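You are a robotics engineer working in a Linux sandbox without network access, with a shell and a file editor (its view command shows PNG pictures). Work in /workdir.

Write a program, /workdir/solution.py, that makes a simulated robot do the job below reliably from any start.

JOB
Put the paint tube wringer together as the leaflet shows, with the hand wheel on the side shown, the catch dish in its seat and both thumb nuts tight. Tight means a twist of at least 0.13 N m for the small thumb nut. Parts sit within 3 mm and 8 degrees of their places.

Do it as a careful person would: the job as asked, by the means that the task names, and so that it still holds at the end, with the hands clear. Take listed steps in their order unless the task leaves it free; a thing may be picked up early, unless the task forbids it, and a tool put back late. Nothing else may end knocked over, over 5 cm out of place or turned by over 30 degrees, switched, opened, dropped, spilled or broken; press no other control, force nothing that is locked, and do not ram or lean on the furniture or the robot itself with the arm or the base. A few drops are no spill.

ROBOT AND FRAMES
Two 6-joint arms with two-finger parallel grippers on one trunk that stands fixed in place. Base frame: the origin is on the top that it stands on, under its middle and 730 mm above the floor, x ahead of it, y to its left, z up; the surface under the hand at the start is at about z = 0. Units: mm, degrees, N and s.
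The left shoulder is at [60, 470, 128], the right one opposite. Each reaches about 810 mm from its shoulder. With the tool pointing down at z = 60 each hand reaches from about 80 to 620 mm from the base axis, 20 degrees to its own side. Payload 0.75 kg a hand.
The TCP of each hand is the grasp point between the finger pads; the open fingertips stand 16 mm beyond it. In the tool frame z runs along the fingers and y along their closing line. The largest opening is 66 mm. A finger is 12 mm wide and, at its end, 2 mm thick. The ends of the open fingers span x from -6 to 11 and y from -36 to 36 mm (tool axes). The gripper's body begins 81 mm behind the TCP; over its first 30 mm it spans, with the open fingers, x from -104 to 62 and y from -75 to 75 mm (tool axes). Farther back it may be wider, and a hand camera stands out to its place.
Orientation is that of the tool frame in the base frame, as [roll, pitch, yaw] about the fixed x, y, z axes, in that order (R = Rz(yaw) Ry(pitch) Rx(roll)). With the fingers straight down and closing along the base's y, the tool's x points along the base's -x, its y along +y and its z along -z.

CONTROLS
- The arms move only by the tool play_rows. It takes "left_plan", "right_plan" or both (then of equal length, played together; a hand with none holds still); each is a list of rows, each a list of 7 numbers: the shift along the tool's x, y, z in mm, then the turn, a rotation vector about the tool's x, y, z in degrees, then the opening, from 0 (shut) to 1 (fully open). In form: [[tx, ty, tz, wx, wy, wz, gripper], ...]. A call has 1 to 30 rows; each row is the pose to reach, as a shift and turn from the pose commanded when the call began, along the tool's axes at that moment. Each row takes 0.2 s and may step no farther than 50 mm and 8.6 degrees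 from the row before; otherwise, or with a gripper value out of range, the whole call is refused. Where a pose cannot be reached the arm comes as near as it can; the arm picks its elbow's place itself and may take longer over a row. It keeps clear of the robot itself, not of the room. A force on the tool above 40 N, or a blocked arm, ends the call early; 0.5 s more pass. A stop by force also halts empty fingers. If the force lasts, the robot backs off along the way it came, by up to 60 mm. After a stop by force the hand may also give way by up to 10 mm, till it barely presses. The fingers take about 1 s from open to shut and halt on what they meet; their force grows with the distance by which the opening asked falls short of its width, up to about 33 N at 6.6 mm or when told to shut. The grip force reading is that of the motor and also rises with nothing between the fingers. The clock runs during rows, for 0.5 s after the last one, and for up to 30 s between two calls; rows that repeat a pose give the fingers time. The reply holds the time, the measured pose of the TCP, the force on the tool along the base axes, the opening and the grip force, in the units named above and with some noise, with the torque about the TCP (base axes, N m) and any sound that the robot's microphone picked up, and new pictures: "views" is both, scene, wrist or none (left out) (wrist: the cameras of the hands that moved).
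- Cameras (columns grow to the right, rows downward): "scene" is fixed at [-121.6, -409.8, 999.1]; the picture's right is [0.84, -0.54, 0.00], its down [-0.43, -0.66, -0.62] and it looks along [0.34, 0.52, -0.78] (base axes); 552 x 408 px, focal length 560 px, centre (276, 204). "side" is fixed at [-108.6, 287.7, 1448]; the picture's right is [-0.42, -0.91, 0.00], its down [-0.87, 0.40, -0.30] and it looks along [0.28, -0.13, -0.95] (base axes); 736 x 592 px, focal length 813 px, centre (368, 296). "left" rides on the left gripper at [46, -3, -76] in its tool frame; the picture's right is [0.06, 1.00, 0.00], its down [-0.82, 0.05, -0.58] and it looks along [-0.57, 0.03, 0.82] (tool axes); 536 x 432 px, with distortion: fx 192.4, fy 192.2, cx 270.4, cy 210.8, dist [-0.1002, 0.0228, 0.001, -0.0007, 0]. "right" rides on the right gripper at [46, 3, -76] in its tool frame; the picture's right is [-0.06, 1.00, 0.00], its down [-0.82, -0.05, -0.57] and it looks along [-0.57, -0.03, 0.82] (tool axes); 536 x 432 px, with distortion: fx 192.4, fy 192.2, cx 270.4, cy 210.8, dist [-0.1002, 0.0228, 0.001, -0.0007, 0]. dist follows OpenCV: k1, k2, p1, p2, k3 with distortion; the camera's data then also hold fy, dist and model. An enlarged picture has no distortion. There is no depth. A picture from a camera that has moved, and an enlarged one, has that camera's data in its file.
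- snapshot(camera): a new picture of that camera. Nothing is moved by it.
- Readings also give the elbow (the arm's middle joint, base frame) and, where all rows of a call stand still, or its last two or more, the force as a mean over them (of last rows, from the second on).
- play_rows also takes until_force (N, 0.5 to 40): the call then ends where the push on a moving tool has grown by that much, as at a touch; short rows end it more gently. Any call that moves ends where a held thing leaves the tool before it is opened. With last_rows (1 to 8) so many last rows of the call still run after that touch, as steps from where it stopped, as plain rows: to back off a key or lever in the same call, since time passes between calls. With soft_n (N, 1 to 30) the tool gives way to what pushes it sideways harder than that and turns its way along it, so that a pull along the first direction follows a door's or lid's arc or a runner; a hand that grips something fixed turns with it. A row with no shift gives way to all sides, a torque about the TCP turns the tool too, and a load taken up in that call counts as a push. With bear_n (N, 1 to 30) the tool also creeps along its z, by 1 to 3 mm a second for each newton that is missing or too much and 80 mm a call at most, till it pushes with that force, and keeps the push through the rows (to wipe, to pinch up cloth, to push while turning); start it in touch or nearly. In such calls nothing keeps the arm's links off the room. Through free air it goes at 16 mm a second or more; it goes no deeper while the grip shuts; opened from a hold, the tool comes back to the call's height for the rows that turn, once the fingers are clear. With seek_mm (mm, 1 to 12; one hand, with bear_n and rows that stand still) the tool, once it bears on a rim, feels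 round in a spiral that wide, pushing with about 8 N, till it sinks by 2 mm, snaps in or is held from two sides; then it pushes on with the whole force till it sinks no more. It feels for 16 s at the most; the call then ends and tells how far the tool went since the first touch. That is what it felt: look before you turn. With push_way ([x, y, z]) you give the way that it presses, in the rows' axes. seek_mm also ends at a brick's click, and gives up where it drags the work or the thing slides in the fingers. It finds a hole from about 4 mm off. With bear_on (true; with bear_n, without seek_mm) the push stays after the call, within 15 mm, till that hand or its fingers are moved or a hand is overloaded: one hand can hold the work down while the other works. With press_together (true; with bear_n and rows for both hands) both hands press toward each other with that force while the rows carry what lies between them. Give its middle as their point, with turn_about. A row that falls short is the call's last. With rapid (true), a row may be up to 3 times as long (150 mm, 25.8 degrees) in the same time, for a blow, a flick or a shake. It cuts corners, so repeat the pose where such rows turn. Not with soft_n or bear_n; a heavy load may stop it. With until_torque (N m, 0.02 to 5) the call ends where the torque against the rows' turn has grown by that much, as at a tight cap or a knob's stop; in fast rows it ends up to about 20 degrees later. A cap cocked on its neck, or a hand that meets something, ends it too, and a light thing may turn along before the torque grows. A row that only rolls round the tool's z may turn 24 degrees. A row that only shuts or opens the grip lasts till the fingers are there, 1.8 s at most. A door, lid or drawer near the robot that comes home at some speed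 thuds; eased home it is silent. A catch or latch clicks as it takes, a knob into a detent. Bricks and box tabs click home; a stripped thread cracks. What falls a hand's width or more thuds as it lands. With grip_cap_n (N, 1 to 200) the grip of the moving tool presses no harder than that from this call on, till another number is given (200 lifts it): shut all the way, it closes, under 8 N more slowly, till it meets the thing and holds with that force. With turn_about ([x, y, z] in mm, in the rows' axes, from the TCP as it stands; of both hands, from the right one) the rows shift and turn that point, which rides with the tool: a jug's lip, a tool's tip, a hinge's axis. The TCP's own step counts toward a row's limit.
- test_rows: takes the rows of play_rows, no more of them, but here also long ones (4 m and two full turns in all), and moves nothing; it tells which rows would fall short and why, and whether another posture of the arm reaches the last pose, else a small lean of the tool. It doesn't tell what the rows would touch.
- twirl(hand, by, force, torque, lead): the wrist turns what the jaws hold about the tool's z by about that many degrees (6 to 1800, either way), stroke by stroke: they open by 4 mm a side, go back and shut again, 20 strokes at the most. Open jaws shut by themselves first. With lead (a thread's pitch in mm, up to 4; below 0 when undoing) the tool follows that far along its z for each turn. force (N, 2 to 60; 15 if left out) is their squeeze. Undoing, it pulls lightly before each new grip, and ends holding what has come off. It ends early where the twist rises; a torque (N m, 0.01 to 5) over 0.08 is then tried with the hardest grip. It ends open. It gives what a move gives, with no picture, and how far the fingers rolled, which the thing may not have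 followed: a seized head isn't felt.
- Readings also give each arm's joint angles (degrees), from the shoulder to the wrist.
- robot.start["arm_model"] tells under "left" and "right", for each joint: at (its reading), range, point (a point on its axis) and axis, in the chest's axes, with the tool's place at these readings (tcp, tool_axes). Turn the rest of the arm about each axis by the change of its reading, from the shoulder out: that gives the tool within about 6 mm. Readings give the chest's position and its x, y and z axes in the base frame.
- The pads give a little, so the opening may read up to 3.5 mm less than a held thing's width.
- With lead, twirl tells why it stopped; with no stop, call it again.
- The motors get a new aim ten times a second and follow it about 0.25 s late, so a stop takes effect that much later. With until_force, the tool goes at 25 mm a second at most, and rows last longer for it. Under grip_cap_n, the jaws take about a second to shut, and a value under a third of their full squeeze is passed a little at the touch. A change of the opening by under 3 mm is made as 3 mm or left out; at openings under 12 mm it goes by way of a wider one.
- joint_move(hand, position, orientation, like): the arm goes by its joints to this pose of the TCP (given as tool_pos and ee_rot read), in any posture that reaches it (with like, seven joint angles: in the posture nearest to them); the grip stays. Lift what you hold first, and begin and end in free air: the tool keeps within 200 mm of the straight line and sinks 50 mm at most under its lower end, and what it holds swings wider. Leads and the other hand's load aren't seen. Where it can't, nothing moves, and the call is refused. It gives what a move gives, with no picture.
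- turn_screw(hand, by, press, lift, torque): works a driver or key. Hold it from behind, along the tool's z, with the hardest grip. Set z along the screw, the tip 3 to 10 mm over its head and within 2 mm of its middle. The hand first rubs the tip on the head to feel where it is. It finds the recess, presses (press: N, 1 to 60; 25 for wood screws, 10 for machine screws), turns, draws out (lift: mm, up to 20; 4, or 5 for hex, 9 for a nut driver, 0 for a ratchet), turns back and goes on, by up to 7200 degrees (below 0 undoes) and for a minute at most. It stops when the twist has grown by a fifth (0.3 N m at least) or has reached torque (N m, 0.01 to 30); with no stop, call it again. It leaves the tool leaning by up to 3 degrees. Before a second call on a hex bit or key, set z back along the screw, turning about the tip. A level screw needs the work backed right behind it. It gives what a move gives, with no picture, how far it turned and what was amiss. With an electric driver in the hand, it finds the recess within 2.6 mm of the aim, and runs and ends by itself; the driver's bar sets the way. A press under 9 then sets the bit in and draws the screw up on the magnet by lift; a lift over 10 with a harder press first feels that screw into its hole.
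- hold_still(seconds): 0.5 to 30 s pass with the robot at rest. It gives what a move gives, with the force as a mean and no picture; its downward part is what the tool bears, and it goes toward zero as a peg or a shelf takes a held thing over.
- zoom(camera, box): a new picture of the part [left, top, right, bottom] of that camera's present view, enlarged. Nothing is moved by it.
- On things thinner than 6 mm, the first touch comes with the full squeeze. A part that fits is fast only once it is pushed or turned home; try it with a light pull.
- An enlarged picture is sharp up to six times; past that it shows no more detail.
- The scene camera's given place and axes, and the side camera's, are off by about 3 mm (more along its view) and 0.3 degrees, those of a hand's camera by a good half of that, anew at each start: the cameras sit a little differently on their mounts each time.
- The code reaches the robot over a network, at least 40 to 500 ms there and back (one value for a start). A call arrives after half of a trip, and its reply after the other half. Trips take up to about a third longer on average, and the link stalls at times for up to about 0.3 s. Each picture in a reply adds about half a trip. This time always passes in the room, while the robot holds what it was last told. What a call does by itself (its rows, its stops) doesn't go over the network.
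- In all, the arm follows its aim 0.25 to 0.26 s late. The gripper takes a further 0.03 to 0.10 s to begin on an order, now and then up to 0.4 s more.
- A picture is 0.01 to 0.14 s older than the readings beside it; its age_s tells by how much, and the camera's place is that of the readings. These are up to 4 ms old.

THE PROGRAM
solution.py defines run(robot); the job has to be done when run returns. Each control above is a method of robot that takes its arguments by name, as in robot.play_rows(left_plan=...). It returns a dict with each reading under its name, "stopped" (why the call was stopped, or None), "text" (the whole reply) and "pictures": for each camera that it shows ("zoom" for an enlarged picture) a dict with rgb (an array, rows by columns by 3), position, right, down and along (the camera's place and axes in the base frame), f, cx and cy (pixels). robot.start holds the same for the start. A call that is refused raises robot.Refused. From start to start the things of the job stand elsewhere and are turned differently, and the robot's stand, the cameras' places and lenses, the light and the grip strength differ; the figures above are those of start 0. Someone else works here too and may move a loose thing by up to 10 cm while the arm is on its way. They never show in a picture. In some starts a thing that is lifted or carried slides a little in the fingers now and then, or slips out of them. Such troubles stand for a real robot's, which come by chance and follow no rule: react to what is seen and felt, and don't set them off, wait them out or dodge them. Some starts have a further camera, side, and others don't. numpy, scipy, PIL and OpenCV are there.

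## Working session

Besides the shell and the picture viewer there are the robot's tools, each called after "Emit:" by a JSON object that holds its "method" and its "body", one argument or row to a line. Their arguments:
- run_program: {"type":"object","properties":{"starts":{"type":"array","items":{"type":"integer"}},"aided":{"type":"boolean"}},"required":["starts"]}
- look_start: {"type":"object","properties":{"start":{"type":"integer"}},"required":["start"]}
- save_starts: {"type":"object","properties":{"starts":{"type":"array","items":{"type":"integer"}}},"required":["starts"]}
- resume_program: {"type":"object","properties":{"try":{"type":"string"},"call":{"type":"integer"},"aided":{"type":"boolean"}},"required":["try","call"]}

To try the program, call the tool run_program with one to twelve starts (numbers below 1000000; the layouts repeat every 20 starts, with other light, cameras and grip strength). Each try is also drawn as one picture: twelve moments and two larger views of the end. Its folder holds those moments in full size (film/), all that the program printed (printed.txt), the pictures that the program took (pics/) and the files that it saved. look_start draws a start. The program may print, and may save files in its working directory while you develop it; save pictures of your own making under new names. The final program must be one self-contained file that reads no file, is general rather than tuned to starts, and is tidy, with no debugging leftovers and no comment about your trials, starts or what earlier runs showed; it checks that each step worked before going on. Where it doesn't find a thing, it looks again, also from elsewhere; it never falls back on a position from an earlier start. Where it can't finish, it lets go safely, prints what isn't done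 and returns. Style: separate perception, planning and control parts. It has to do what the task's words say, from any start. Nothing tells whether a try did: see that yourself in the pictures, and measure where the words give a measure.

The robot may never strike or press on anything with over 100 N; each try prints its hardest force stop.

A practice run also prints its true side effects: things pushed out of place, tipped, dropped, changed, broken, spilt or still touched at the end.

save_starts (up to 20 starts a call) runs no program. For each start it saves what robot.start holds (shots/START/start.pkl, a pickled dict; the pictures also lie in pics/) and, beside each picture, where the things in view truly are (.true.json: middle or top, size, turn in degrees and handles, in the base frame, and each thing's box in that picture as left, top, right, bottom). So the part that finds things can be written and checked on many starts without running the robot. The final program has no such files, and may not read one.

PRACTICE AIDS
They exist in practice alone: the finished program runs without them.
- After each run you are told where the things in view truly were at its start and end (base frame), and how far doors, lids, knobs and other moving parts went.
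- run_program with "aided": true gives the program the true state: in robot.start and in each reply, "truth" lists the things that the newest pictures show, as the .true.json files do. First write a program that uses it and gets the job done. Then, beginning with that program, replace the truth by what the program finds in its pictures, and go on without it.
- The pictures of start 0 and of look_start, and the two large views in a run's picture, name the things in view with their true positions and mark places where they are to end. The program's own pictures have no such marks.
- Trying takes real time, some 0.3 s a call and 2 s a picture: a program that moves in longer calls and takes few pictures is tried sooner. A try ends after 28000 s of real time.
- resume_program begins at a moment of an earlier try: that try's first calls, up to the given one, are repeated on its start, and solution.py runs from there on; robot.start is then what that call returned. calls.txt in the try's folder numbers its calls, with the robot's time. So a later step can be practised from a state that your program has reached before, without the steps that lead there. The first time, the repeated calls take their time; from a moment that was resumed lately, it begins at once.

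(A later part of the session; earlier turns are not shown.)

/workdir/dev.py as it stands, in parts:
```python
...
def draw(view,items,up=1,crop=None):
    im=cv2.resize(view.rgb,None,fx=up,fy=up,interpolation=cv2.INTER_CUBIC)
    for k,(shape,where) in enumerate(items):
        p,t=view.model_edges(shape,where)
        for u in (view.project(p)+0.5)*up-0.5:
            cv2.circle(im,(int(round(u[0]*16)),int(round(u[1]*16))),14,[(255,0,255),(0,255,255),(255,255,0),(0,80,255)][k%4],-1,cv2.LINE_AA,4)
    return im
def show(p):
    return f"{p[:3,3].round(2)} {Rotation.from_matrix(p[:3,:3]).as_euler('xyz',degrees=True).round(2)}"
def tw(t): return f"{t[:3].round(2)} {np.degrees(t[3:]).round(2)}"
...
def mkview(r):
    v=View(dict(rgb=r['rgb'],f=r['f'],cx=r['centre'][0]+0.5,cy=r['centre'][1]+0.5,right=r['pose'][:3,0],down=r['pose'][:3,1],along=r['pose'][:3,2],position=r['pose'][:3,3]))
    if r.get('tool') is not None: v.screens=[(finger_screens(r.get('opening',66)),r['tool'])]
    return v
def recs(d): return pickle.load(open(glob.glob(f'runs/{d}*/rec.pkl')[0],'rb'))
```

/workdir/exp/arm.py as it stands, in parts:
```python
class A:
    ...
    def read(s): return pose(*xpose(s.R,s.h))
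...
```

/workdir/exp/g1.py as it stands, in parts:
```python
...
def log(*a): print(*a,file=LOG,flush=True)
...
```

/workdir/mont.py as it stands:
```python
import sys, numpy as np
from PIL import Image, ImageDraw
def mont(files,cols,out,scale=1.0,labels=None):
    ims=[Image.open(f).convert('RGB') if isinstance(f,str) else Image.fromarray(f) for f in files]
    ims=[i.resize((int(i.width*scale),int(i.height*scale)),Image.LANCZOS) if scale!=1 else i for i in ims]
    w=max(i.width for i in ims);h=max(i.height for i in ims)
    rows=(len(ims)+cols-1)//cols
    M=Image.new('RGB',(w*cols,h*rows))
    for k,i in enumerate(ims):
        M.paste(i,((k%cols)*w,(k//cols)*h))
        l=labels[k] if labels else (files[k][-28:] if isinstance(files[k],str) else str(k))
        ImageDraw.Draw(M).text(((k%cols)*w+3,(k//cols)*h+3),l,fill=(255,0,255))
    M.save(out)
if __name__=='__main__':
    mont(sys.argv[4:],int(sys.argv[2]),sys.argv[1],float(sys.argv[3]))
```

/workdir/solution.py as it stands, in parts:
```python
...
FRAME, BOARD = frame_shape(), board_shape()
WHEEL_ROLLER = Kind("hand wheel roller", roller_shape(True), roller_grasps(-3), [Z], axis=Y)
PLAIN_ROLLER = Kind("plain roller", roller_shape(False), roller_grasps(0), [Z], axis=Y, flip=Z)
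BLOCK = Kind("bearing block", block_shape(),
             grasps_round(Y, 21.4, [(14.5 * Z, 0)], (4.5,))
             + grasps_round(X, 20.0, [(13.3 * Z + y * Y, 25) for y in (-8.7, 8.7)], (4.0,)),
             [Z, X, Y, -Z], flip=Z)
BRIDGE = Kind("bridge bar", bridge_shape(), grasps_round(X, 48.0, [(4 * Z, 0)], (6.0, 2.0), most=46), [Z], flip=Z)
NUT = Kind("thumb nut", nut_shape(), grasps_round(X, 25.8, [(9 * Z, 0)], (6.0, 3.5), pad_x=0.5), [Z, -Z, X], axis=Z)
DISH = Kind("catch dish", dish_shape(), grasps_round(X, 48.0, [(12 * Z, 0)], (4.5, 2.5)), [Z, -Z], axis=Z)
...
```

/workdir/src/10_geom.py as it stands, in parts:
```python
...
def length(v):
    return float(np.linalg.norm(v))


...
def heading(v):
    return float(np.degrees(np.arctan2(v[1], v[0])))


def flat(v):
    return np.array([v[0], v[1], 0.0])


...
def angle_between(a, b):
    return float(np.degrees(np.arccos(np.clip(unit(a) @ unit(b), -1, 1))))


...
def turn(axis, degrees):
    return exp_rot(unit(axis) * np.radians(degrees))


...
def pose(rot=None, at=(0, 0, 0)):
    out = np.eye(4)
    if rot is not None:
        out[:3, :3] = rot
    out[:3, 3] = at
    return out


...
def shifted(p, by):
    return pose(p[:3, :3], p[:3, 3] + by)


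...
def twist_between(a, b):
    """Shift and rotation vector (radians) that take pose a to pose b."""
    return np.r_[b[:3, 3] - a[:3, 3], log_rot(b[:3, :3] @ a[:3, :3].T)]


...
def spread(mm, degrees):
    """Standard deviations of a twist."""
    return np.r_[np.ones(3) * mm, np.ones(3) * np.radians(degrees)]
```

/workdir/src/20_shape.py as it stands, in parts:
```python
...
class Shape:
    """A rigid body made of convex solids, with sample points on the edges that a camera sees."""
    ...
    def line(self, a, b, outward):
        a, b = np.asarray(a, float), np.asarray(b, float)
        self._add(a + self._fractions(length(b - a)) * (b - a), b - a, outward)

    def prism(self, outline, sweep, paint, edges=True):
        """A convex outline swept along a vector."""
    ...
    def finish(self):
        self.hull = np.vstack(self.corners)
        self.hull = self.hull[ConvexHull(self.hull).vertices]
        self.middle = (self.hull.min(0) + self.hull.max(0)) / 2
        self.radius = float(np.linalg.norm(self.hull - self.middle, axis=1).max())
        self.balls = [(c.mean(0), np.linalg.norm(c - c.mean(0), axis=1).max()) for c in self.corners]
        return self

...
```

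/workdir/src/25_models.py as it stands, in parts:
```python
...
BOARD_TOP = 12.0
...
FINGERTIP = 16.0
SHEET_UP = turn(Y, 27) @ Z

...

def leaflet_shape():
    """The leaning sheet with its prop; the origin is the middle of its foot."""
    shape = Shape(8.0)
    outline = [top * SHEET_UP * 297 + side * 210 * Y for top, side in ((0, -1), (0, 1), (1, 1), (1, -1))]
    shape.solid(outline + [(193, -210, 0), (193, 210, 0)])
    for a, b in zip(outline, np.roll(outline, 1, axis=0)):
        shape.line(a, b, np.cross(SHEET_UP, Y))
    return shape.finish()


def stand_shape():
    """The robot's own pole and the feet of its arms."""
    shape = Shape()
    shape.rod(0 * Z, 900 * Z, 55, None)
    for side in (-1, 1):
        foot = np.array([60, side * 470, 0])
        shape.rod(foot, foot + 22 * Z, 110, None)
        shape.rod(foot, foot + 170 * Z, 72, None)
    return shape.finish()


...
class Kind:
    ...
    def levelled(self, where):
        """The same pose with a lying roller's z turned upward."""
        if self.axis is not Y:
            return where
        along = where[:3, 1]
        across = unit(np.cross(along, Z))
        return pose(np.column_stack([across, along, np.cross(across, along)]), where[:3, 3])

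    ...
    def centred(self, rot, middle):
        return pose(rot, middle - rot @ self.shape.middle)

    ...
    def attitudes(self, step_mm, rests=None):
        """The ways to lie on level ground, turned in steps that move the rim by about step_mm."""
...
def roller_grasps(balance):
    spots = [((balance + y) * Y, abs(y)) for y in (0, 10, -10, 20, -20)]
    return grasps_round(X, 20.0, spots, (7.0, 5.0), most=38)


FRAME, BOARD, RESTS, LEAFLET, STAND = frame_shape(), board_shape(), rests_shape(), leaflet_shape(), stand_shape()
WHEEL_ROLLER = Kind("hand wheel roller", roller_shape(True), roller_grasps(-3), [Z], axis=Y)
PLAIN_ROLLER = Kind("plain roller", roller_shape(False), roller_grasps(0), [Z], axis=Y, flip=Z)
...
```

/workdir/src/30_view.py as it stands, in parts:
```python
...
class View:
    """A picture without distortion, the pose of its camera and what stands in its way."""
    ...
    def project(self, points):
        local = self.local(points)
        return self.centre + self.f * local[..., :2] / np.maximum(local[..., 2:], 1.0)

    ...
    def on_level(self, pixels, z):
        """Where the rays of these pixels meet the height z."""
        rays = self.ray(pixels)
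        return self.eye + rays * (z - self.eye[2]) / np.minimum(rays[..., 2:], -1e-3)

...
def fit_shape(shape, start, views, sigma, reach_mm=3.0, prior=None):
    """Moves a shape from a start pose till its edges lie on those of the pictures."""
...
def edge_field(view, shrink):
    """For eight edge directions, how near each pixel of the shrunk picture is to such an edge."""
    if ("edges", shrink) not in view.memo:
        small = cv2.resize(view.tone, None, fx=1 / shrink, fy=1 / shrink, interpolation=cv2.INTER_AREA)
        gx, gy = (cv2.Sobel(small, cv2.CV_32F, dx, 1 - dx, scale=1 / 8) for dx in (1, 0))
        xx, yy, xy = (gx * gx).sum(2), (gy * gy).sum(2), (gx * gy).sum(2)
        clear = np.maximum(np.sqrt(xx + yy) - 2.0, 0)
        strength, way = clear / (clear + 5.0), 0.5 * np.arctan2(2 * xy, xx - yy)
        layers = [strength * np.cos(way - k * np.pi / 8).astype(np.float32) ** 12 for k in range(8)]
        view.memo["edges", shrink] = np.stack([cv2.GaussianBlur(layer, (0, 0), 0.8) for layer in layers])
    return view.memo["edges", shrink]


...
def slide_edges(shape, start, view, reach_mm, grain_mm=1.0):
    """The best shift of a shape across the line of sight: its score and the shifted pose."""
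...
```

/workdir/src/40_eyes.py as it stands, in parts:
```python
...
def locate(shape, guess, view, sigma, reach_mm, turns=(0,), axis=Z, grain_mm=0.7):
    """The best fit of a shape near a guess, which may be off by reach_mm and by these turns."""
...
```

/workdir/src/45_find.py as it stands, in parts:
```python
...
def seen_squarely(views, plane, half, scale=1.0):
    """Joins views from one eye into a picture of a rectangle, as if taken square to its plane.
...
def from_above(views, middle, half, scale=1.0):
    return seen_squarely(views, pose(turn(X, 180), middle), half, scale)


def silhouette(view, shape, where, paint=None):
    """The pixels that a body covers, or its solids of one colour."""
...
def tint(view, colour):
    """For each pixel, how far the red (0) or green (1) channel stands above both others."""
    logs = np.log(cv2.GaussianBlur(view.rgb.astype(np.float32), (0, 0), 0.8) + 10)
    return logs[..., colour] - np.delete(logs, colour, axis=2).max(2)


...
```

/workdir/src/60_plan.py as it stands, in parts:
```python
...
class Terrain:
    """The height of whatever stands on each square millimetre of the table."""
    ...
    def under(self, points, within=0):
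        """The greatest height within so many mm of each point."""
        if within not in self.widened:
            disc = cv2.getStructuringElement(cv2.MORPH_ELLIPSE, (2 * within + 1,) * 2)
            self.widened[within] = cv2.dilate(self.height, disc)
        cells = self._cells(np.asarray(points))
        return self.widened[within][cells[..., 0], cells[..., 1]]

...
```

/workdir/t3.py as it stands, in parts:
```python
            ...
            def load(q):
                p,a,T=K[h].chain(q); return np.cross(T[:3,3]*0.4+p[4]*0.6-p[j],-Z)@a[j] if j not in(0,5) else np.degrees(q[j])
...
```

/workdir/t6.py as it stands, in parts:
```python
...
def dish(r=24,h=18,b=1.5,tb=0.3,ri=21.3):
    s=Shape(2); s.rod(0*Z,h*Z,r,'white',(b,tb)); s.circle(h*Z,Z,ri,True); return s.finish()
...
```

View /workdir/v/a.png

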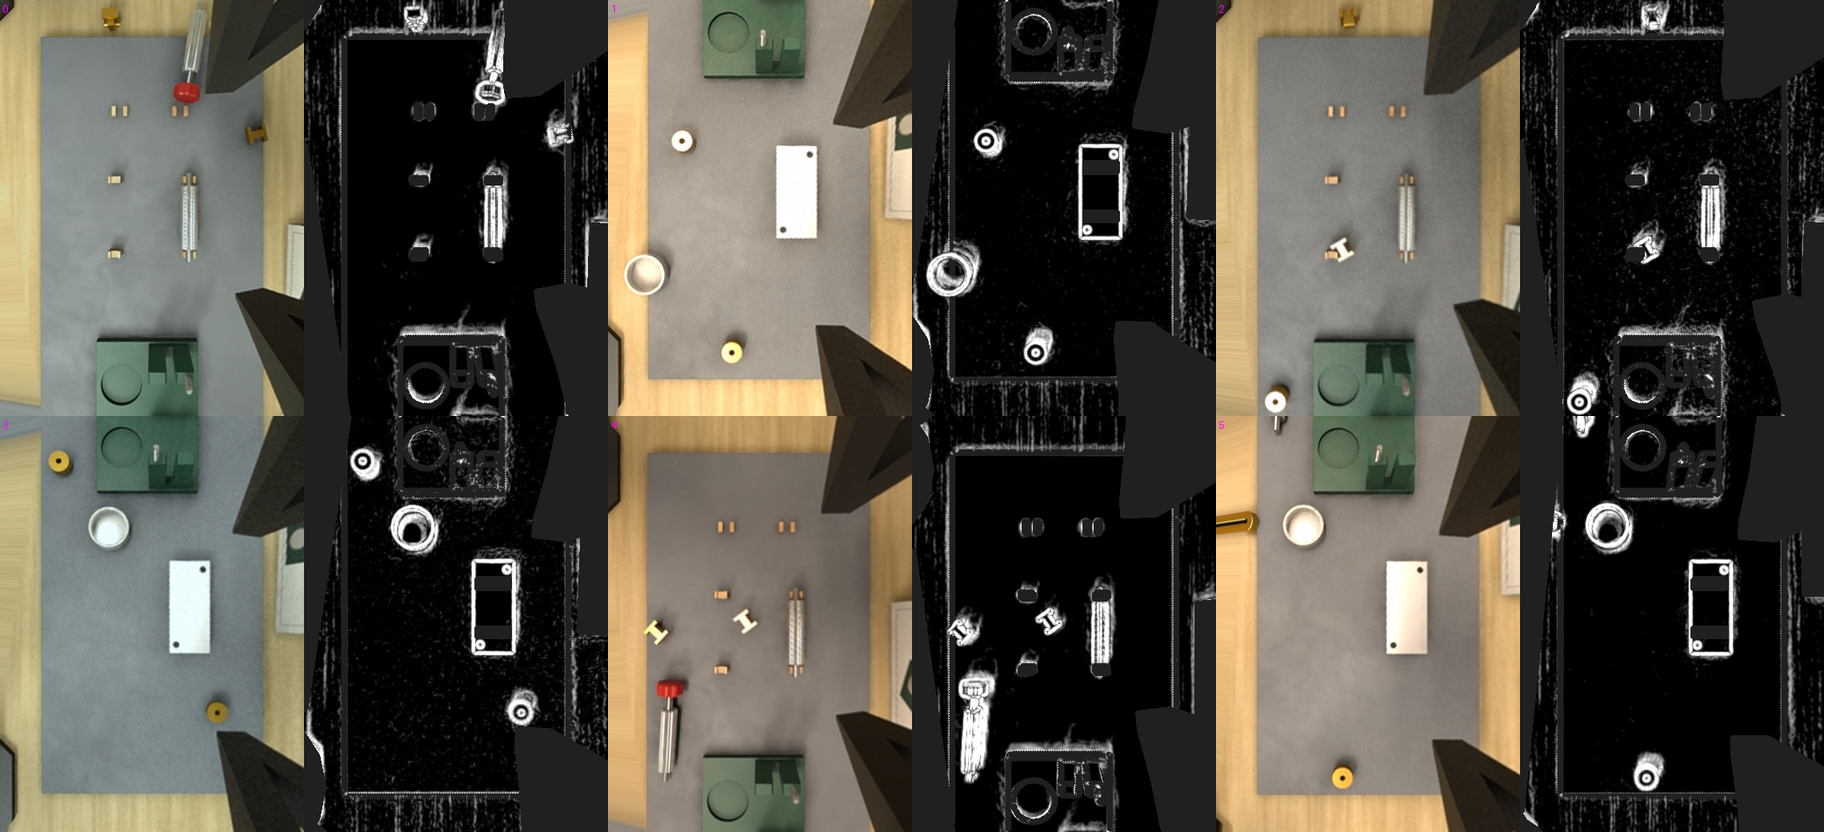

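```bash
cd /workdir && python3 - <<'EOF'
p='src/30_view.py'; s=open(p).read()
s=s.replace('''        clear = np.maximum(np.sqrt(xx + yy) - 2.0, 0)
        strength, way = clear / (clear + 5.0), 0.5 * np.arctan2(2 * xy, xx - yy)
''','''        slope = np.sqrt(xx + yy)
        clear = np.maximum(slope - 0.8 * cv2.GaussianBlur(slope, (0, 0), 2.0) - 1.0, 0)
        strength, way = clear / (clear + 2.5), 0.5 * np.arctan2(2 * xy, xx - yy)
''')
open(p,'w').write(s)
EOF
cat >> src/45_find.py <<'EOF'


def merit(kind, fit, view):
    """The evidence for a fit: the length of its confirmed edges less that of the others."""
    evidence = (fit.support - 0.5) * fit.count * kind.shape.spacing
    if "red" in kind.shape.paints:
        wheel = silhouette(view, kind.shape, fit.pose, "red")
        evidence += 100 * (np.sum(tint(view, 0)[wheel] > 0.4) / max(wheel.sum(), 1) - 0.6)
    return evidence


def recognise(kinds, view, point, levels, reach_mm, tilted=False):
    """Which of these kinds lies near a point, on ground of one of these heights: (kind, fit)."""
    results = []
    for kind in kinds:
        grain = float(np.clip(kind.shape.radius / 30, 0.6, 1.6))
        sigma = spread((15, 15, 8), (10, 10, 15)) if kind.shape.radius > 40 or tilted else spread((15, 15, 3), (3, 3, 15))
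        rests = kind.rests
        if tilted:
            rests = [turn(axis, angle) @ rest for rest in rests for axis in (X, Y) for angle in (-28, 28)]
        for rest, level in itertools.product(rests, levels):
            height = level + kind.height(rest)
            middle = view.on_level(view.project(point), height)
            slides = [slide_edges(kind.shape, kind.centred(rot, middle), view, reach_mm, grain)
                      for rot in kind.attitudes(3 * grain, [rest])]
            for _, start in sorted(slides, key=lambda slide: -slide[0])[:3]:
                start = kind.centred(start[:3, :3], view.on_level(view.project(kind.middle(start)), height))
                results.append((kind, fit_shape(kind.shape, start, [view], sigma, 3 * grain), sigma, start))
    results.sort(key=lambda result: -merit(*result[:2], view))
    finals = [(kind, fit_shape(kind.shape, fit.pose, [view], sigma, 1.5, start)) for kind, fit, sigma, start in results[:4]]
    return max(finals, key=lambda result: merit(*result, view))
EOF
python3 t14.py
cat > t15.py <<'EOF'
from dev import *
KN={'hand wheel roller':WHEEL_ROLLER,'plain roller':PLAIN_ROLLER,'bearing block':BLOCK,'bridge bar':BRIDGE,'small thumb nut':NUT,'catch dish':DISH}
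RIV={WHEEL_ROLLER:PLAIN_ROLLER,PLAIN_ROLLER:WHEEL_ROLLER,BLOCK:NUT,NUT:BLOCK,BRIDGE:PLAIN_ROLLER,DISH:NUT}
ims=[];lab=[]; rng=np.random.default_rng(0)
for s in (24,28,32,35):
    R=recs(f'018_start{s}'); T=R[0]['T']; F=R[0]['F']
    ter=Terrain([(BOARD,F)])
    for r in R:
        if r['tag']!='part': continue
        v=mkview(r); t=r['t']; k=KN[t['name']]; t0=time.time()
        p=np.array(t['centre'])+np.r_[rng.uniform(-6,6,2),0]
        _,f=recognise([k],v,p,[ter.under(p)],12); t1=time.time()-t0
        _,g=recognise([RIV[k]],v,p,[ter.under(p)],12)
        print(s,f"{k.name:18s} sup {f.support:.2f} n {f.count} merit {merit(k,f,v):.0f} | rival {g.support:.2f} {merit(RIV[k],g,v):.0f} | err",(k.middle(f.pose)-t['centre']).round(1),'tilt',round(angle_between(k.levelled(f.pose)[:3,2],Z)),t['tilt'],round(t1,1))
        im=draw(v,[(k.shape,f.pose)])
        ims.append(im[66:366,118:418] if max(t['size'])<60 else cv2.resize(im,(300,242),interpolation=cv2.INTER_AREA)); lab.append(f"{s} {f.support:.2f}")
mont(ims,8,'v/a.png',0.8,lab)
EOF
python3 t15.py
```

```text
[84, 35, 138, 40, 40, 2]
24 6.3 thumb:0.43 thumb:0.40 beari:0.35 thumb:0.34 plain:0.31*8 beari:0.29 beari:0.27*1 beari:0.27 wheel:0.24*4 beari:0.24*2 wheel:0.23 thumb:0.23 thumb:0.21 bridg:0.20
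24 5.9 bridg:0.63*10 thumb:0.50*1 catch:0.50*2 thumb:0.48*2 thumb:0.32 thumb:0.32 plain:0.31 thumb:0.30 beari:0.29 thumb:0.29 wheel:0.28 beari:0.28 beari:0.28 bridg:0.27
28 5.8 thumb:0.49*1 thumb:0.45 thumb:0.43 beari:0.38 plain:0.34*8 beari:0.33 beari:0.30*0 beari:0.26*1 wheel:0.25 thumb:0.25 thumb:0.24 bridg:0.22 thumb:0.20 beari:0.19
28 5.5 bridg:0.61*10 catch:0.53*2 thumb:0.51*1 thumb:0.46*2 thumb:0.33 thumb:0.32 thumb:0.31 thumb:0.31 thumb:0.31 beari:0.31 thumb:0.30 thumb:0.30 thumb:0.29 beari:0.29
32 5.4 thumb:0.45 beari:0.38*3 wheel:0.37*4 plain:0.37 beari:0.36 beari:0.35*3 beari:0.35 plain:0.32*8 beari:0.29 beari:0.29 thumb:0.28 bridg:0.28 thumb:0.26 thumb:0.26
32 5.1 bridg:0.58*10 thumb:0.53*1 catch:0.51*2 thumb:0.36 thumb:0.36 thumb:0.34 thumb:0.34 beari:0.29 wheel:0.29 beari:0.27 thumb:0.27 plain:0.26 beari:0.26 bridg:0.26
35 5.0 catch:0.45*1 thumb:0.43 beari:0.36 plain:0.33*8 beari:0.29*2 beari:0.24*1 wheel:0.24 thumb:0.24 thumb:0.23 thumb:0.23 thumb:0.20 bridg:0.19 thumb:0.19 thumb:0.18
35 4.9 bridg:0.59*11 thumb:0.52*2 thumb:0.51*1 thumb:0.42 thumb:0.41 thumb:0.36 thumb:0.35 beari:0.33 beari:0.33 beari:0.32 thumb:0.32 beari:0.31 thumb:0.31 beari:0.29
24 hand wheel roller  sup 0.75 n 171 merit 126 | rival 0.56 12 | err [-0.7  1.3 -2.4] tilt 4 5 0.2
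24 plain roller       sup 0.85 n 150 merit 106 | rival 0.60 -20 | err [-0.9  0.7 -2.5] tilt 0 10 0.1
24 bearing block      sup 0.88 n 195 merit 88 | rival 0.39 -17 | err [-0.9  1.1 -2.1] tilt 1 0 0.3
24 bearing block      sup 0.74 n 201 merit 59 | rival 0.42 -12 | err [-1.4 -1.7  0.7] tilt 90 90 0.3
24 bridge bar         sup 0.95 n 245 merit 222 | rival 0.36 -40 | err [-1.6 -0.6 -2.3] tilt 3 0 0.1
24 catch dish         sup 0.92 n 158 merit 134 | rival 0.28 -36 | err [-1.2 -0.3  0.1] tilt 1 0 0.0
24 thumb nut          sup 0.88 n 135 merit 61 | rival 0.34 -44 | err [-1.8  0.3 -0.1] tilt 1 0 0.1
24 thumb nut          sup 0.86 n 135 merit 58 | rival 0.29 -47 | err [-1.5 -1.1  0.1] tilt 1 0 0.1
28 plain roller       sup 0.84 n 148 merit 100 | rival 0.56 -34 | err [ 1.6 -0.1 -1.5] tilt 0 10 0.1
28 bearing block      sup 0.81 n 137 merit 52 | rival 0.50 -0 | err [ 1.6 -0.4  1.1] tilt 6 0 0.3
28 hand wheel roller  sup 0.46 n 223 merit 17 | rival 0.75 79 | err [ 1.5 -1.9 -3.4] tilt 5 40 0.2
28 bridge bar         sup 0.95 n 245 merit 222 | rival 0.36 -42 | err [-0.2  0.6 -2.9] tilt 3 0 0.1
28 catch dish         sup 0.94 n 158 merit 139 | rival 0.29 -33 | err [-0.2  0.  -0.2] tilt 1 0 0.0
28 thumb nut          sup 0.84 n 135 merit 55 | rival 0.26 -60 | err [-0.2 -0.2 -0.7] tilt 1 0 0.1
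28 thumb nut          sup 0.88 n 134 merit 61 | rival 0.22 -50 | err [-1.1  1.2 -0.2] tilt 2 0 0.1
32 hand wheel roller  sup 0.78 n 214 merit 158 | rival 0.65 47 | err [-3.   0.6 -1. ] tilt 4 4 0.2
32 plain roller       sup 0.78 n 138 merit 77 | rival 0.51 -56 | err [-2.4  0.3 -1.6] tilt 0 10 0.1
32 bearing block      sup 0.86 n 196 merit 85 | rival 0.27 -39 | err [-1.9  0.5  0.6] tilt 0 0 0.3
32 bearing block      sup 0.94 n 131 merit 69 | rival 0.49 -2 | err [-2.5  0.6  1.6] tilt 2 0 0.3
32 bridge bar         sup 0.81 n 245 merit 152 | rival 0.36 -42 | err [-0.3 -2.3 -6.2] tilt 8 0 0.1
32 catch dish         sup 0.91 n 158 merit 130 | rival 0.22 -45 | err [-1.3 -2.8 -0.2] tilt 1 0 0.0
32 thumb nut          sup 0.41 n 111 merit -12 | rival 0.32 -29 | err [ 0.4 -3.8 -3.3] tilt 6 34 0.1
32 thumb nut          sup 0.89 n 136 merit 64 | rival 0.30 -53 | err [-2.4 -2.1 -0.2] tilt 1 0 0.1
35 plain roller       sup 0.81 n 141 merit 88 | rival 0.54 -45 | err [-0.5  0.4 -1.5] tilt 0 10 0.1
35 bearing block      sup 0.87 n 195 merit 86 | rival 0.42 -13 | err [-0.5  0.  -1. ] tilt 1 0 0.3
35 bearing block      sup 0.89 n 197 merit 91 | rival 0.55 8 | err [-0.6 -0.  -1.1] tilt 1 0 0.3
35 catch dish         sup 0.89 n 149 merit 117 | rival 0.34 -27 | err [-0.   0.6  0.6] tilt 1 0 0.0
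35 hand wheel roller  sup 0.84 n 215 merit 186 | rival 0.59 28 | err [-0.4  0.1 -2.8] tilt 4 113 0.2
35 thumb nut          sup 0.90 n 136 merit 65 | rival 0.32 -49 | err [-0.8  1.1 -0.3] tilt 1 0 0.2
35 bridge bar         sup 0.88 n 273 merit 206 | rival 0.34 -45 | err [ 2.4  0.4 -7.9] tilt 9 0 0.1
35 thumb nut          sup 0.90 n 121 merit 57 | rival 0.26 -45 | err [ 0.3 -0.1 -0.1] tilt 1 0 0.2
35 thumb nut          sup 0.89 n 135 merit 63 | rival 0.30 -53 | err [ 1.  -1.4 -0.1] tilt 1 0 0.1
```

```bash
cd /workdir && python3 - <<'EOF'
p='src/45_find.py'; s=open(p).read()
s=s.replace("100 * (np.sum(tint(view, 0)[wheel] > 0.4) / max(wheel.sum(), 1) - 0.6)","300 * (np.sum(tint(view, 0)[wheel] > 0.5) / max(wheel.sum(), 1) - 0.5)")
s=s.replace("-slide[0])[:3]:\n                start =","-slide[0])[:5]:\n                start =")
s=s.replace('''    logs = np.log(cv2.GaussianBlur(view.rgb.astype(np.float32), (0, 0), 0.8) + 10)
    return logs[..., colour] - np.delete(logs, colour, axis=2).max(2)
''','''    if ("tint", colour) not in view.memo:
        logs = np.log(cv2.GaussianBlur(view.rgb.astype(np.float32), (0, 0), 0.8) + 10)
        view.memo["tint", colour] = logs[..., colour] - np.delete(logs, colour, axis=2).max(2)
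    return view.memo["tint", colour]
''')
open(p,'w').write(s)
p='src/25_models.py'; s=open(p).read()
s=s.replace("roller_grasps(-3), [Z], axis=Y)","roller_grasps(-3), [turn(X, 3.5) @ Z], axis=Y)")
open(p,'w').write(s)
EOF
cat > t16.py <<'EOF'
from dev import *
print(WHEEL_ROLLER.height(WHEEL_ROLLER.rests[0]))
R=recs('018_start28'); r=[r for r in R if r['tag']=='part' and 'wheel' in r['t']['name']][0]
v=mkview(r); t=r['t']; k=WHEEL_ROLLER
rng=np.random.default_rng(0); ims=[]
for i in range(8):
    p=np.array(t['centre'])+np.r_[rng.uniform(-6,6,2),0]
    _,f=recognise([k],v,p,[0],12); print(f.support,show(f.pose),merit(k,f,v))
    if i<2: ims.append(draw(v,[(k.shape,f.pose)],2)[200:600])
mont(ims,1,'v/a.png')
EOF
python3 t16.py
```

```text
12.647033345305458
0.7415314476531274 [558.71 262.38   9.91] [-4.3   2.84 -0.33] 241.46219310387193
0.7529234197004769 [558.69 262.4    9.97] [-4.21  5.2  -0.47] 246.27301248913415
0.7412291996840483 [558.7  262.39   9.93] [-4.28  2.89 -0.32] 240.78427950469174
0.7409473623836855 [558.71 262.38   9.89] [-4.3   2.87 -0.33] 241.19658334292876
0.736631746816017 [558.7  262.39   9.92] [-4.28  3.01 -0.33] 239.115292427143
0.7415175146092153 [558.7  262.38   9.92] [-4.29  2.27 -0.28] 241.2488828619769
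0.7490826525382036 [558.7  262.39   9.92] [-4.26  5.19 -0.49] 244.69169972430544
0.7422119628163548 [558.68 262.4    9.97] [-4.27  2.13 -0.26] 241.42781569979212
```

View /workdir/v/a.png

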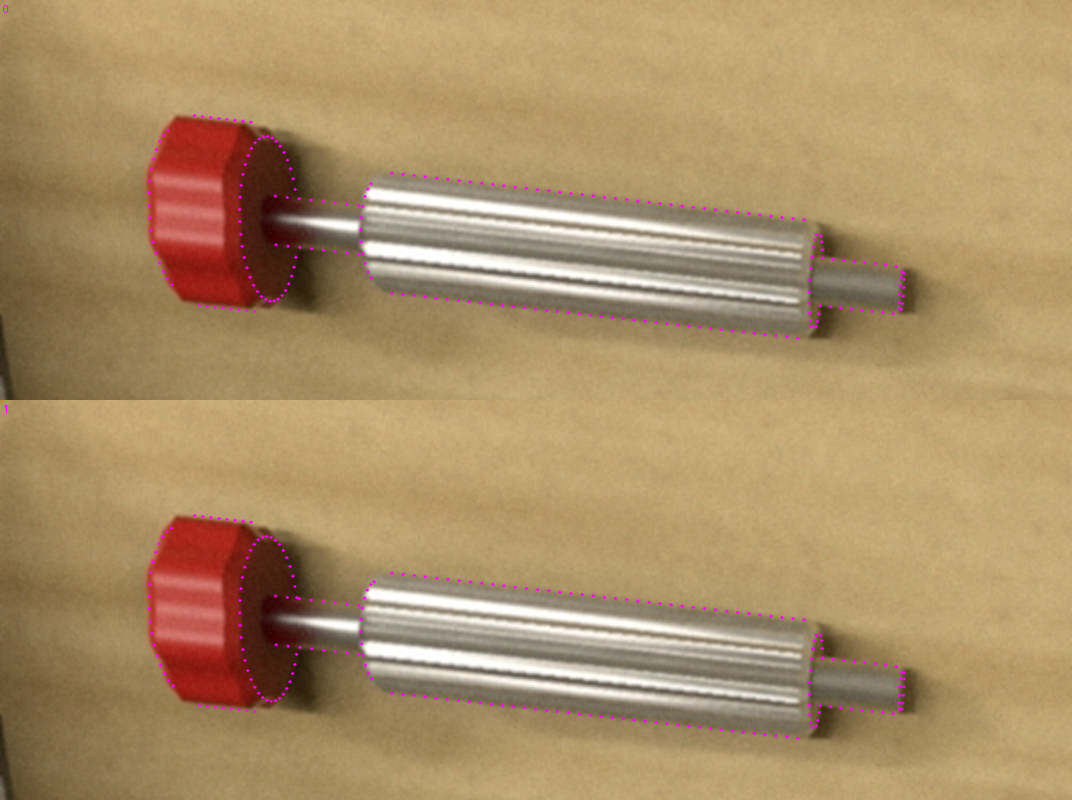

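```bash
cd /workdir && cat > t16.py <<'EOF'
from dev import *
ims=[]
for s in (24,28,32,35):
    R=recs(f'018_start{s}'); T=R[0]['T']
    L=[t for t in T if 'leaflet' in t['name']][0]; L=pose(turn(Z,L['yaw']+90),flat(L['centre']))@pose(None,(-96.5,0,0))
    plane=L@pose(np.column_stack([-Y,-SHEET_UP,np.cross(Y,SHEET_UP)]),148.5*SHEET_UP)
    for tag in ('leaflet','scene_leaflet'):
        v=mkview([r for r in R if r['tag']==tag][0])
        q=seen_squarely([v],plane,(240,170),1.0)
        ims.append(draw(q,[(LEAFLET,L)]))
mont(ims,4,'v/a.png')
EOF
python3 t16.py
```

```text
(no output)
```

View /workdir/v/a.png

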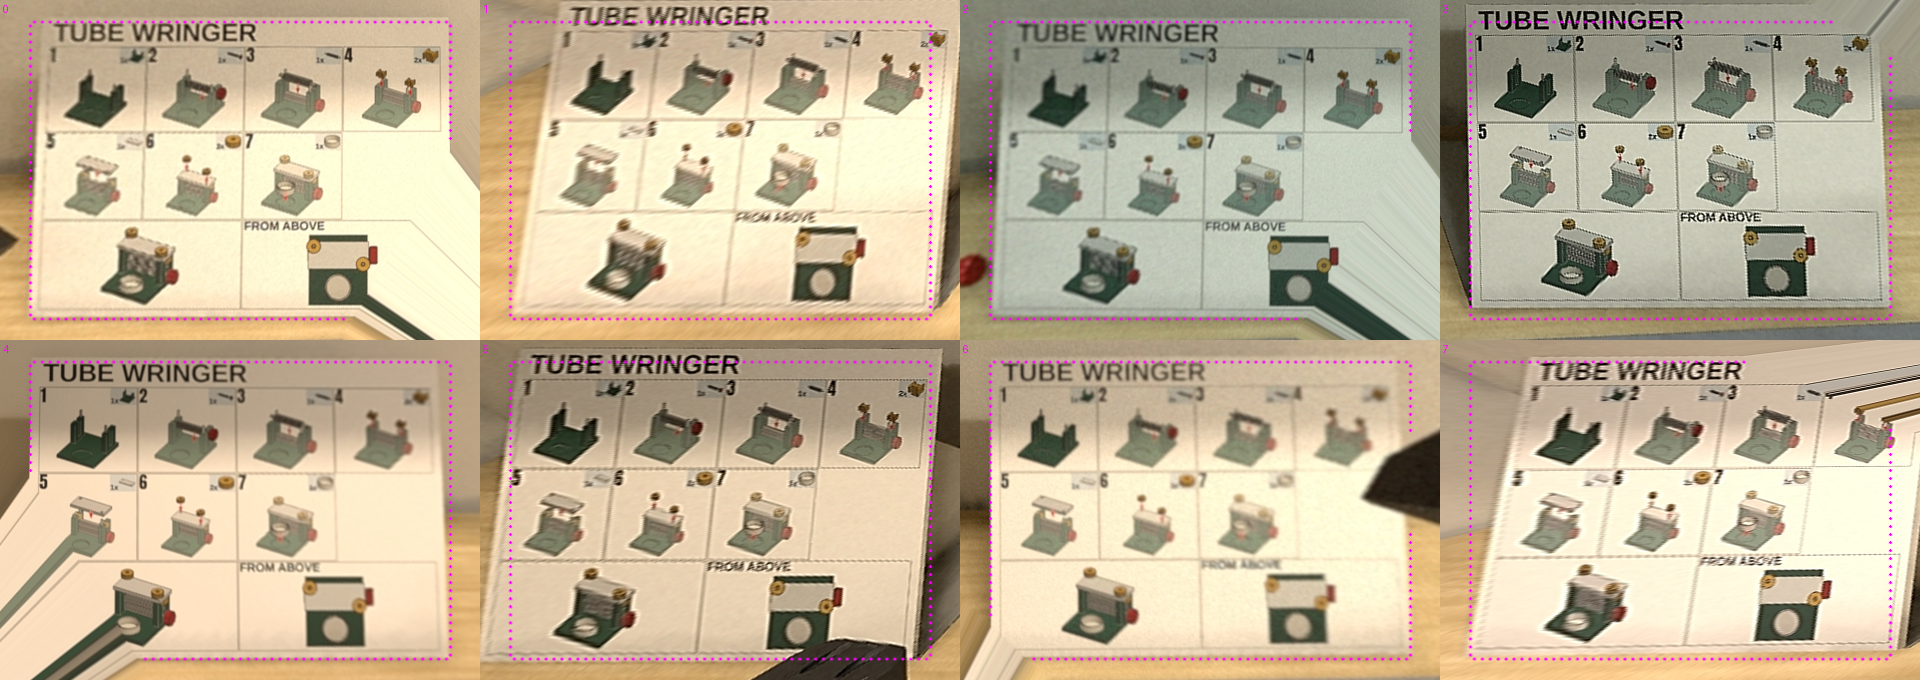

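```bash
cd /workdir && sed -i 's/SHEET_UP = turn(Y, 27) @ Z/SHEET_UP = turn(Y, 20) @ Z/; s/SHEET_UP \* 297/SHEET_UP * 281/' src/25_models.py && sed -i 's/148.5/140.5/' t16.py && python3 t16.py
```

```text
(no output)
```

View /workdir/v/a.png

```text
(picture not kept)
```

```bash
cd /workdir && python3 - <<'EOF'
p='src/25_models.py'; s=open(p).read()
s=s.replace("SHEET_UP = turn(Y, 20) @ Z","SHEET_UP = turn(Y, 30) @ Z")
old=s[s.index('def leaflet_shape():'):s.index("def stand_shape")]
new='''def leaflet_shape():
    """The leaning sheet with its prop and its printed grid; the origin is the middle of its foot."""
    shape = Shape(8.0)
    shape.prism([-210 * Y, 305 * SHEET_UP - 210 * Y, 193 * X - 210 * Y], 420 * Y, None, edges=False)
    facing = np.cross(SHEET_UP, Y)
    for up in (10, 100, 190, 280):
        shape.line(up * SHEET_UP - 200 * Y, up * SHEET_UP + 200 * Y, facing)
    for y, low in ((200, 10), (100, 100), (0, 10), (-100, 100), (-200, 190)):
        shape.line(low * SHEET_UP + y * Y, 280 * SHEET_UP + y * Y, facing)
    return shape.finish()


'''
open(p,'w').write(s.replace(old,new))
EOF
cat >> src/45_find.py <<'EOF'


def green_places(view, count=3):
    """The greenest places on the table within the arms' reach."""
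    top = from_above([view], np.array([330, 0, 35.0]), (220, 520), 0.4)
    shown = (~top.mask).astype(np.float32)
    near, around = (cv2.GaussianBlur(np.clip(tint(top, 1), -0.1, 0.5) * shown, (0, 0), blur) for blur in (8, 30))
    green = near - around
    peaks = np.argwhere((green == ndimage.maximum_filter(green, 50)) & (green > 0.01))
    return [top.on_level(peak[::-1], 35) for peak in sorted(peaks, key=lambda peak: -green[tuple(peak)])[:count]]


def standing(where, z):
    """The nearest pose that stands level at this height."""
    return pose(turn(Z, heading(where[:3, 0])), flat(where[:3, 3]) + z * Z)


def find_frame(view, point):
    """Fits the frame, turned any way, near a point."""
    guess = pose(None, flat(point - FRAME.middle) + BOARD_TOP * Z)
    return locate(FRAME, guess, view, spread((60, 60, 0.3), (0.5, 0.5, 300)), 45, range(-180, 180, 4), grain_mm=1.5)


def find_leaflet(view, guess):
    fits = [locate(LEAFLET, shifted(guess, ahead * X), view, spread((60, 120, 3), (1, 1, 8)), 130, range(-6, 7, 2), grain_mm=3)
            for ahead in (-20, 0, 20)]
    best = max(fits, key=lambda fit: fit.support)
    return locate(LEAFLET, standing(best.pose, 0), view, spread((60, 60, 3), (1, 1, 8)), 20, (-1, 0, 1), grain_mm=2)


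def wheel_side(view, leaflet):
    """Votes of the drawings for a hand wheel on the right (+) or left (-), seen from the dish."""
    axes = np.column_stack([-Y, -SHEET_UP, np.cross(Y, SHEET_UP)])
    sheet = seen_squarely([view], leaflet @ pose(axes, 145 * SHEET_UP), (200, 135))
    shown = ~np.any([sheet.mask] + [silhouette(sheet, *screen) for screen in sheet.screens], axis=0)
    if shown.mean() < 0.3:
        return 0
    redness = np.log((sheet.rgb[..., 0] + 10.0) / (sheet.rgb[..., 1] + 10.0))
    redness = cv2.GaussianBlur(redness - np.median(redness[shown]), (0, 0), 1.2) * shown
    wheels, count = ndimage.label(redness > 0.42)
    votes = 0
    for row, column in np.round(ndimage.center_of_mass(wheels > 0, wheels, range(1, count + 1))).astype(int):
        band = np.maximum(-redness[max(row - 10, 0):row + 35] - 0.05, 0)
        left, right = band[:, max(column - 45, 0):column].sum(), band[:, column:column + 45].sum()
        votes += int(left > 3 * right + 20) - int(right > 3 * left + 20)
    return votes
EOF
cat > t16.py <<'EOF'
from dev import *
ims=[]
for s in (24,28,32,35):
    R=recs(f'018_start{s}'); T=R[0]['T']; F=R[0]['F']
    g=lambda tag: mkview([r for r in R if r['tag']==tag][0])
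    t0=time.time(); P=green_places(g('scene_wide')); f=find_frame(g('scene_frame'),P[0]); print(s,[p.round() for p in P],tw(twist_between(F,f.pose)),f.support,round(time.time()-t0,1))
    L=[t for t in T if 'leaflet' in t['name']][0]; L=pose(turn(Z,L['yaw']+90),flat(L['centre']))@pose(None,(-96.5,0,0))
    for tag in ('leaflet','scene_leaflet'):
        v=g(tag); t0=time.time()
        f=find_leaflet(v,standing(F@pose(None,150*X),0))
        print('  ',tag,tw(twist_between(L,f.pose)),round(f.support,2),wheel_side(v,f.pose),round(time.time()-t0,1))
        plane=f.pose@pose(np.column_stack([-Y,-SHEET_UP,np.cross(Y,SHEET_UP)]),150*SHEET_UP)
        q=seen_squarely([v],plane,(240,170),1.0)
        ims.append(draw(q,[(LEAFLET,f.pose)]))
mont(ims,4,'v/a.png')
TT=pickle.load(open('truth.pkl','rb'))
for s in range(20):
    st=pickle.load(open(f'shots/{s}/start.pkl','rb')); c=[t['centre'] for t in TT[s] if 'frame' in t['name']][0]
    print([int(length((green_places(View(st['pictures'][k]))[0]-c)[:2])) for k in ('scene','side')],end='')
EOF
python3 t16.py
```

```text
24 [array([368., -23.,  35.]), array([ 110., -517.,   35.]), array([542., 520.,  35.])] [2.04 0.07 0.01] [-0.11  0.15 -0.12] 0.5850228443922273 0.2
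   leaflet [-3.06  0.08 -2.18] [ 2.41 -0.57  2.9 ] 0.81 2 0.4
   scene_leaflet [-2.18 -2.79 -0.1 ] [ 0.69 -0.27  0.21] 0.82 1 0.3
28 [array([365., -85.,  35.]), array([548.,  42.,  35.]), array([ 548., -160.,   35.])] [ 7.76 -5.34  0.09] [-0.23  0.01  0.19] 0.8702365970353455 0.2
   leaflet [-3.89 -0.57 -2.37] [ 2.4  -0.24  2.43] 0.79 4 0.3
   scene_leaflet [ 8.5  -4.73 -3.97] [-0.58 -2.02 -0.19] 0.85 3 0.3
32 [array([368.,  35.,  35.]), array([110., 408.,  35.]), array([ 150., -472.,   35.])] [-4.06 19.45  0.17] [0.58 0.04 0.16] 0.47569124691942827 0.2
   leaflet [-1.48  1.96 -5.4 ] [-1.16  0.16 -2.57] 0.73 3 0.3
   scene_leaflet [-6.23 19.05 -1.11] [1.41 0.37 1.18] 0.8 3 0.3
35 [array([355.,  92.,  35.]), array([358., 307.,  35.]), array([548., -32.,  35.])] [ 2.15  0.98 -0.17] [-0.33 -0.11  0.06] 0.7916657571645211 0.2
   leaflet [-7.53  0.36  1.44] [0.97 0.67 0.98] 0.75 3 0.3
   scene_leaflet [ 3.5  48.28 -5.55] [-0.59  0.03 -0.06] 0.66 2 0.2
[31, 23][44, 29][19, 51][41, 63][36, 19][30, 24][31, 54][38, 28][44, 20][32, 18][36, 27][36, 34][18, 22][45, 16][47, 22][15, 43][38, 23][37, 43][38, 23][25, 36]
```

View /workdir/v/a.png

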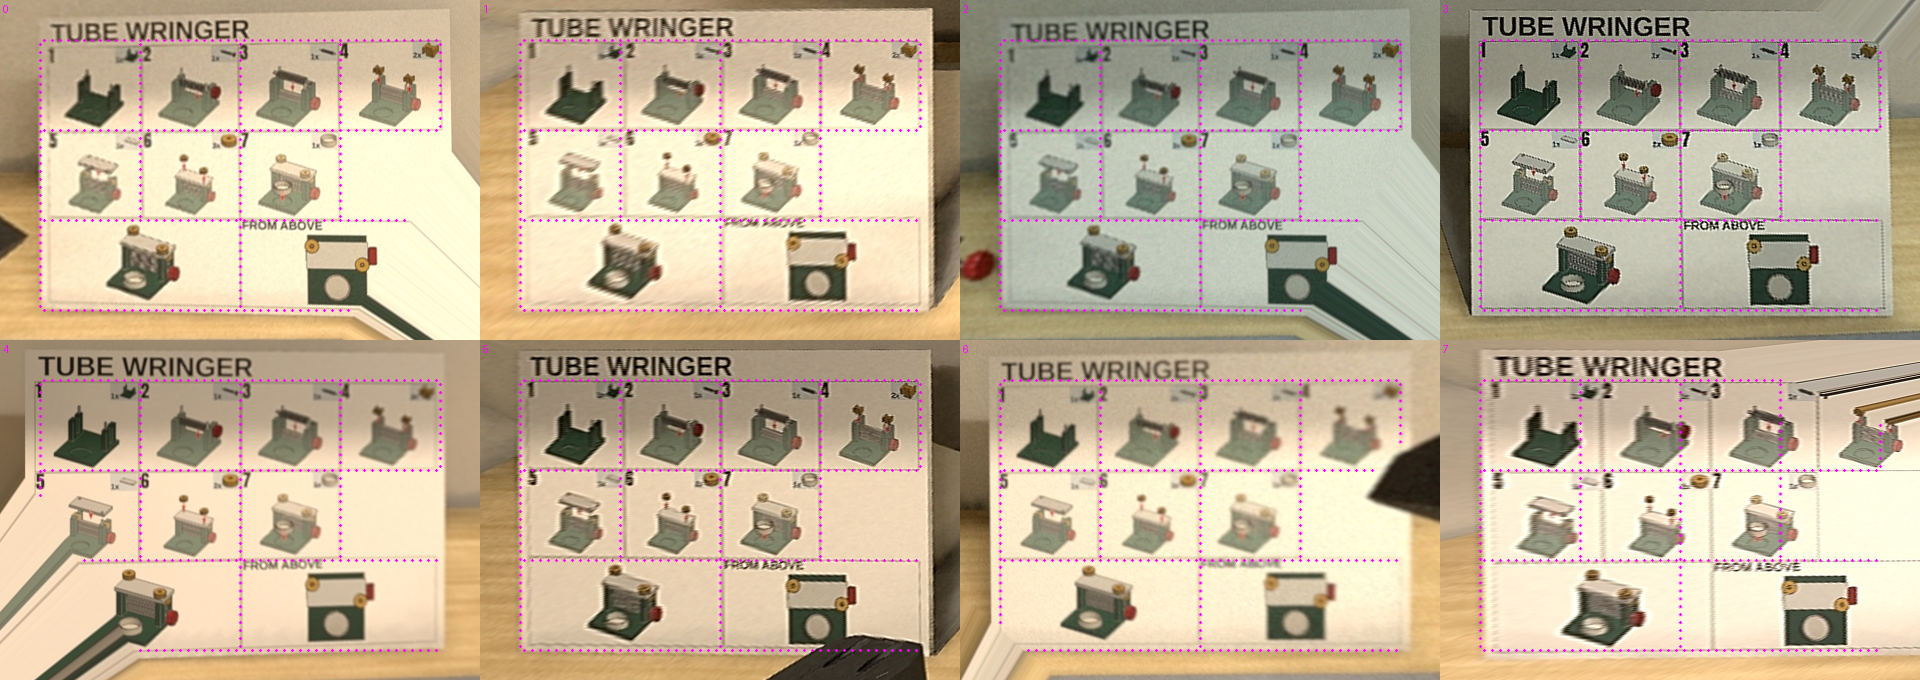

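```bash
cd /workdir && python3 - <<'EOF'
p='src/45_find.py'; s=open(p).read()
old=s[s.index('    shown = (~top.mask).astype'):s.index("    peaks = np.argwhere((green")]
new='''    excess = np.clip(tint(top, 1) - np.percentile(tint(top, 1), 90), 0, 0.1) * ~top.mask
    green = cv2.GaussianBlur(excess.astype(np.float32), (0, 0), 14)
'''
open(p,'w').write(s.replace(old,new))
EOF
cat > t16.py <<'EOF'
from dev import *
ims=[]
for s in (24,28,32,35):
    R=recs(f'018_start{s}'); T=R[0]['T']; F=R[0]['F']
    g=lambda tag: mkview([r for r in R if r['tag']==tag][0])
    t0=time.time(); P=green_places(g('scene_wide')); v=g('scene_frame'); f=find_frame(v,P[0]); print(s,[p.round() for p in P],tw(twist_between(F,f.pose)),f.support,round(time.time()-t0,1))
    ims.append(draw(v,[(FRAME,f.pose)]))
mont(ims,2,'v/a.png')
TT=pickle.load(open('truth.pkl','rb'))
for s in range(20):
    st=pickle.load(open(f'shots/{s}/start.pkl','rb')); c=[t['centre'] for t in TT[s] if 'frame' in t['name']][0]
    print([int(length((green_places(View(st['pictures'][k]))[0]-c)[:2])) for k in ('scene','side')],end='')
EOF
python3 t16.py
```

```text
24 [array([368., -35.,  35.])] [2.03 0.07 0.01] [-0.11  0.18 -0.13] 0.5838613988088643 0.2
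28 [array([340., -45.,  35.]), array([548.,  40.,  35.]), array([ 548., -160.,   35.])] [ 7.76 -5.34  0.09] [-0.23  0.01  0.19] 0.8702169799773131 0.2
32 [array([368.,  75.,  35.]), array([548.,   5.,  35.]), array([548., 207.,  35.])] [-4.06 19.47  0.16] [0.58 0.05 0.16] 0.4761097521244254 0.2
35 [array([342., 118.,  35.]), array([548., -12.,  35.]), array([548., 160.,  35.])] [ 2.15  0.99 -0.17] [-0.32 -0.12  0.06] 0.7914783715159426 0.2
[6, 1][2, 6][6, 45][16, 233][4, 19][6, 2][9, 26][7, 2][7, 8][3, 6][3, 14][12, 28][22, 2][7, 2][30, 11][4, 4][1, 3][6, 2][4, 4][9, 9]
```

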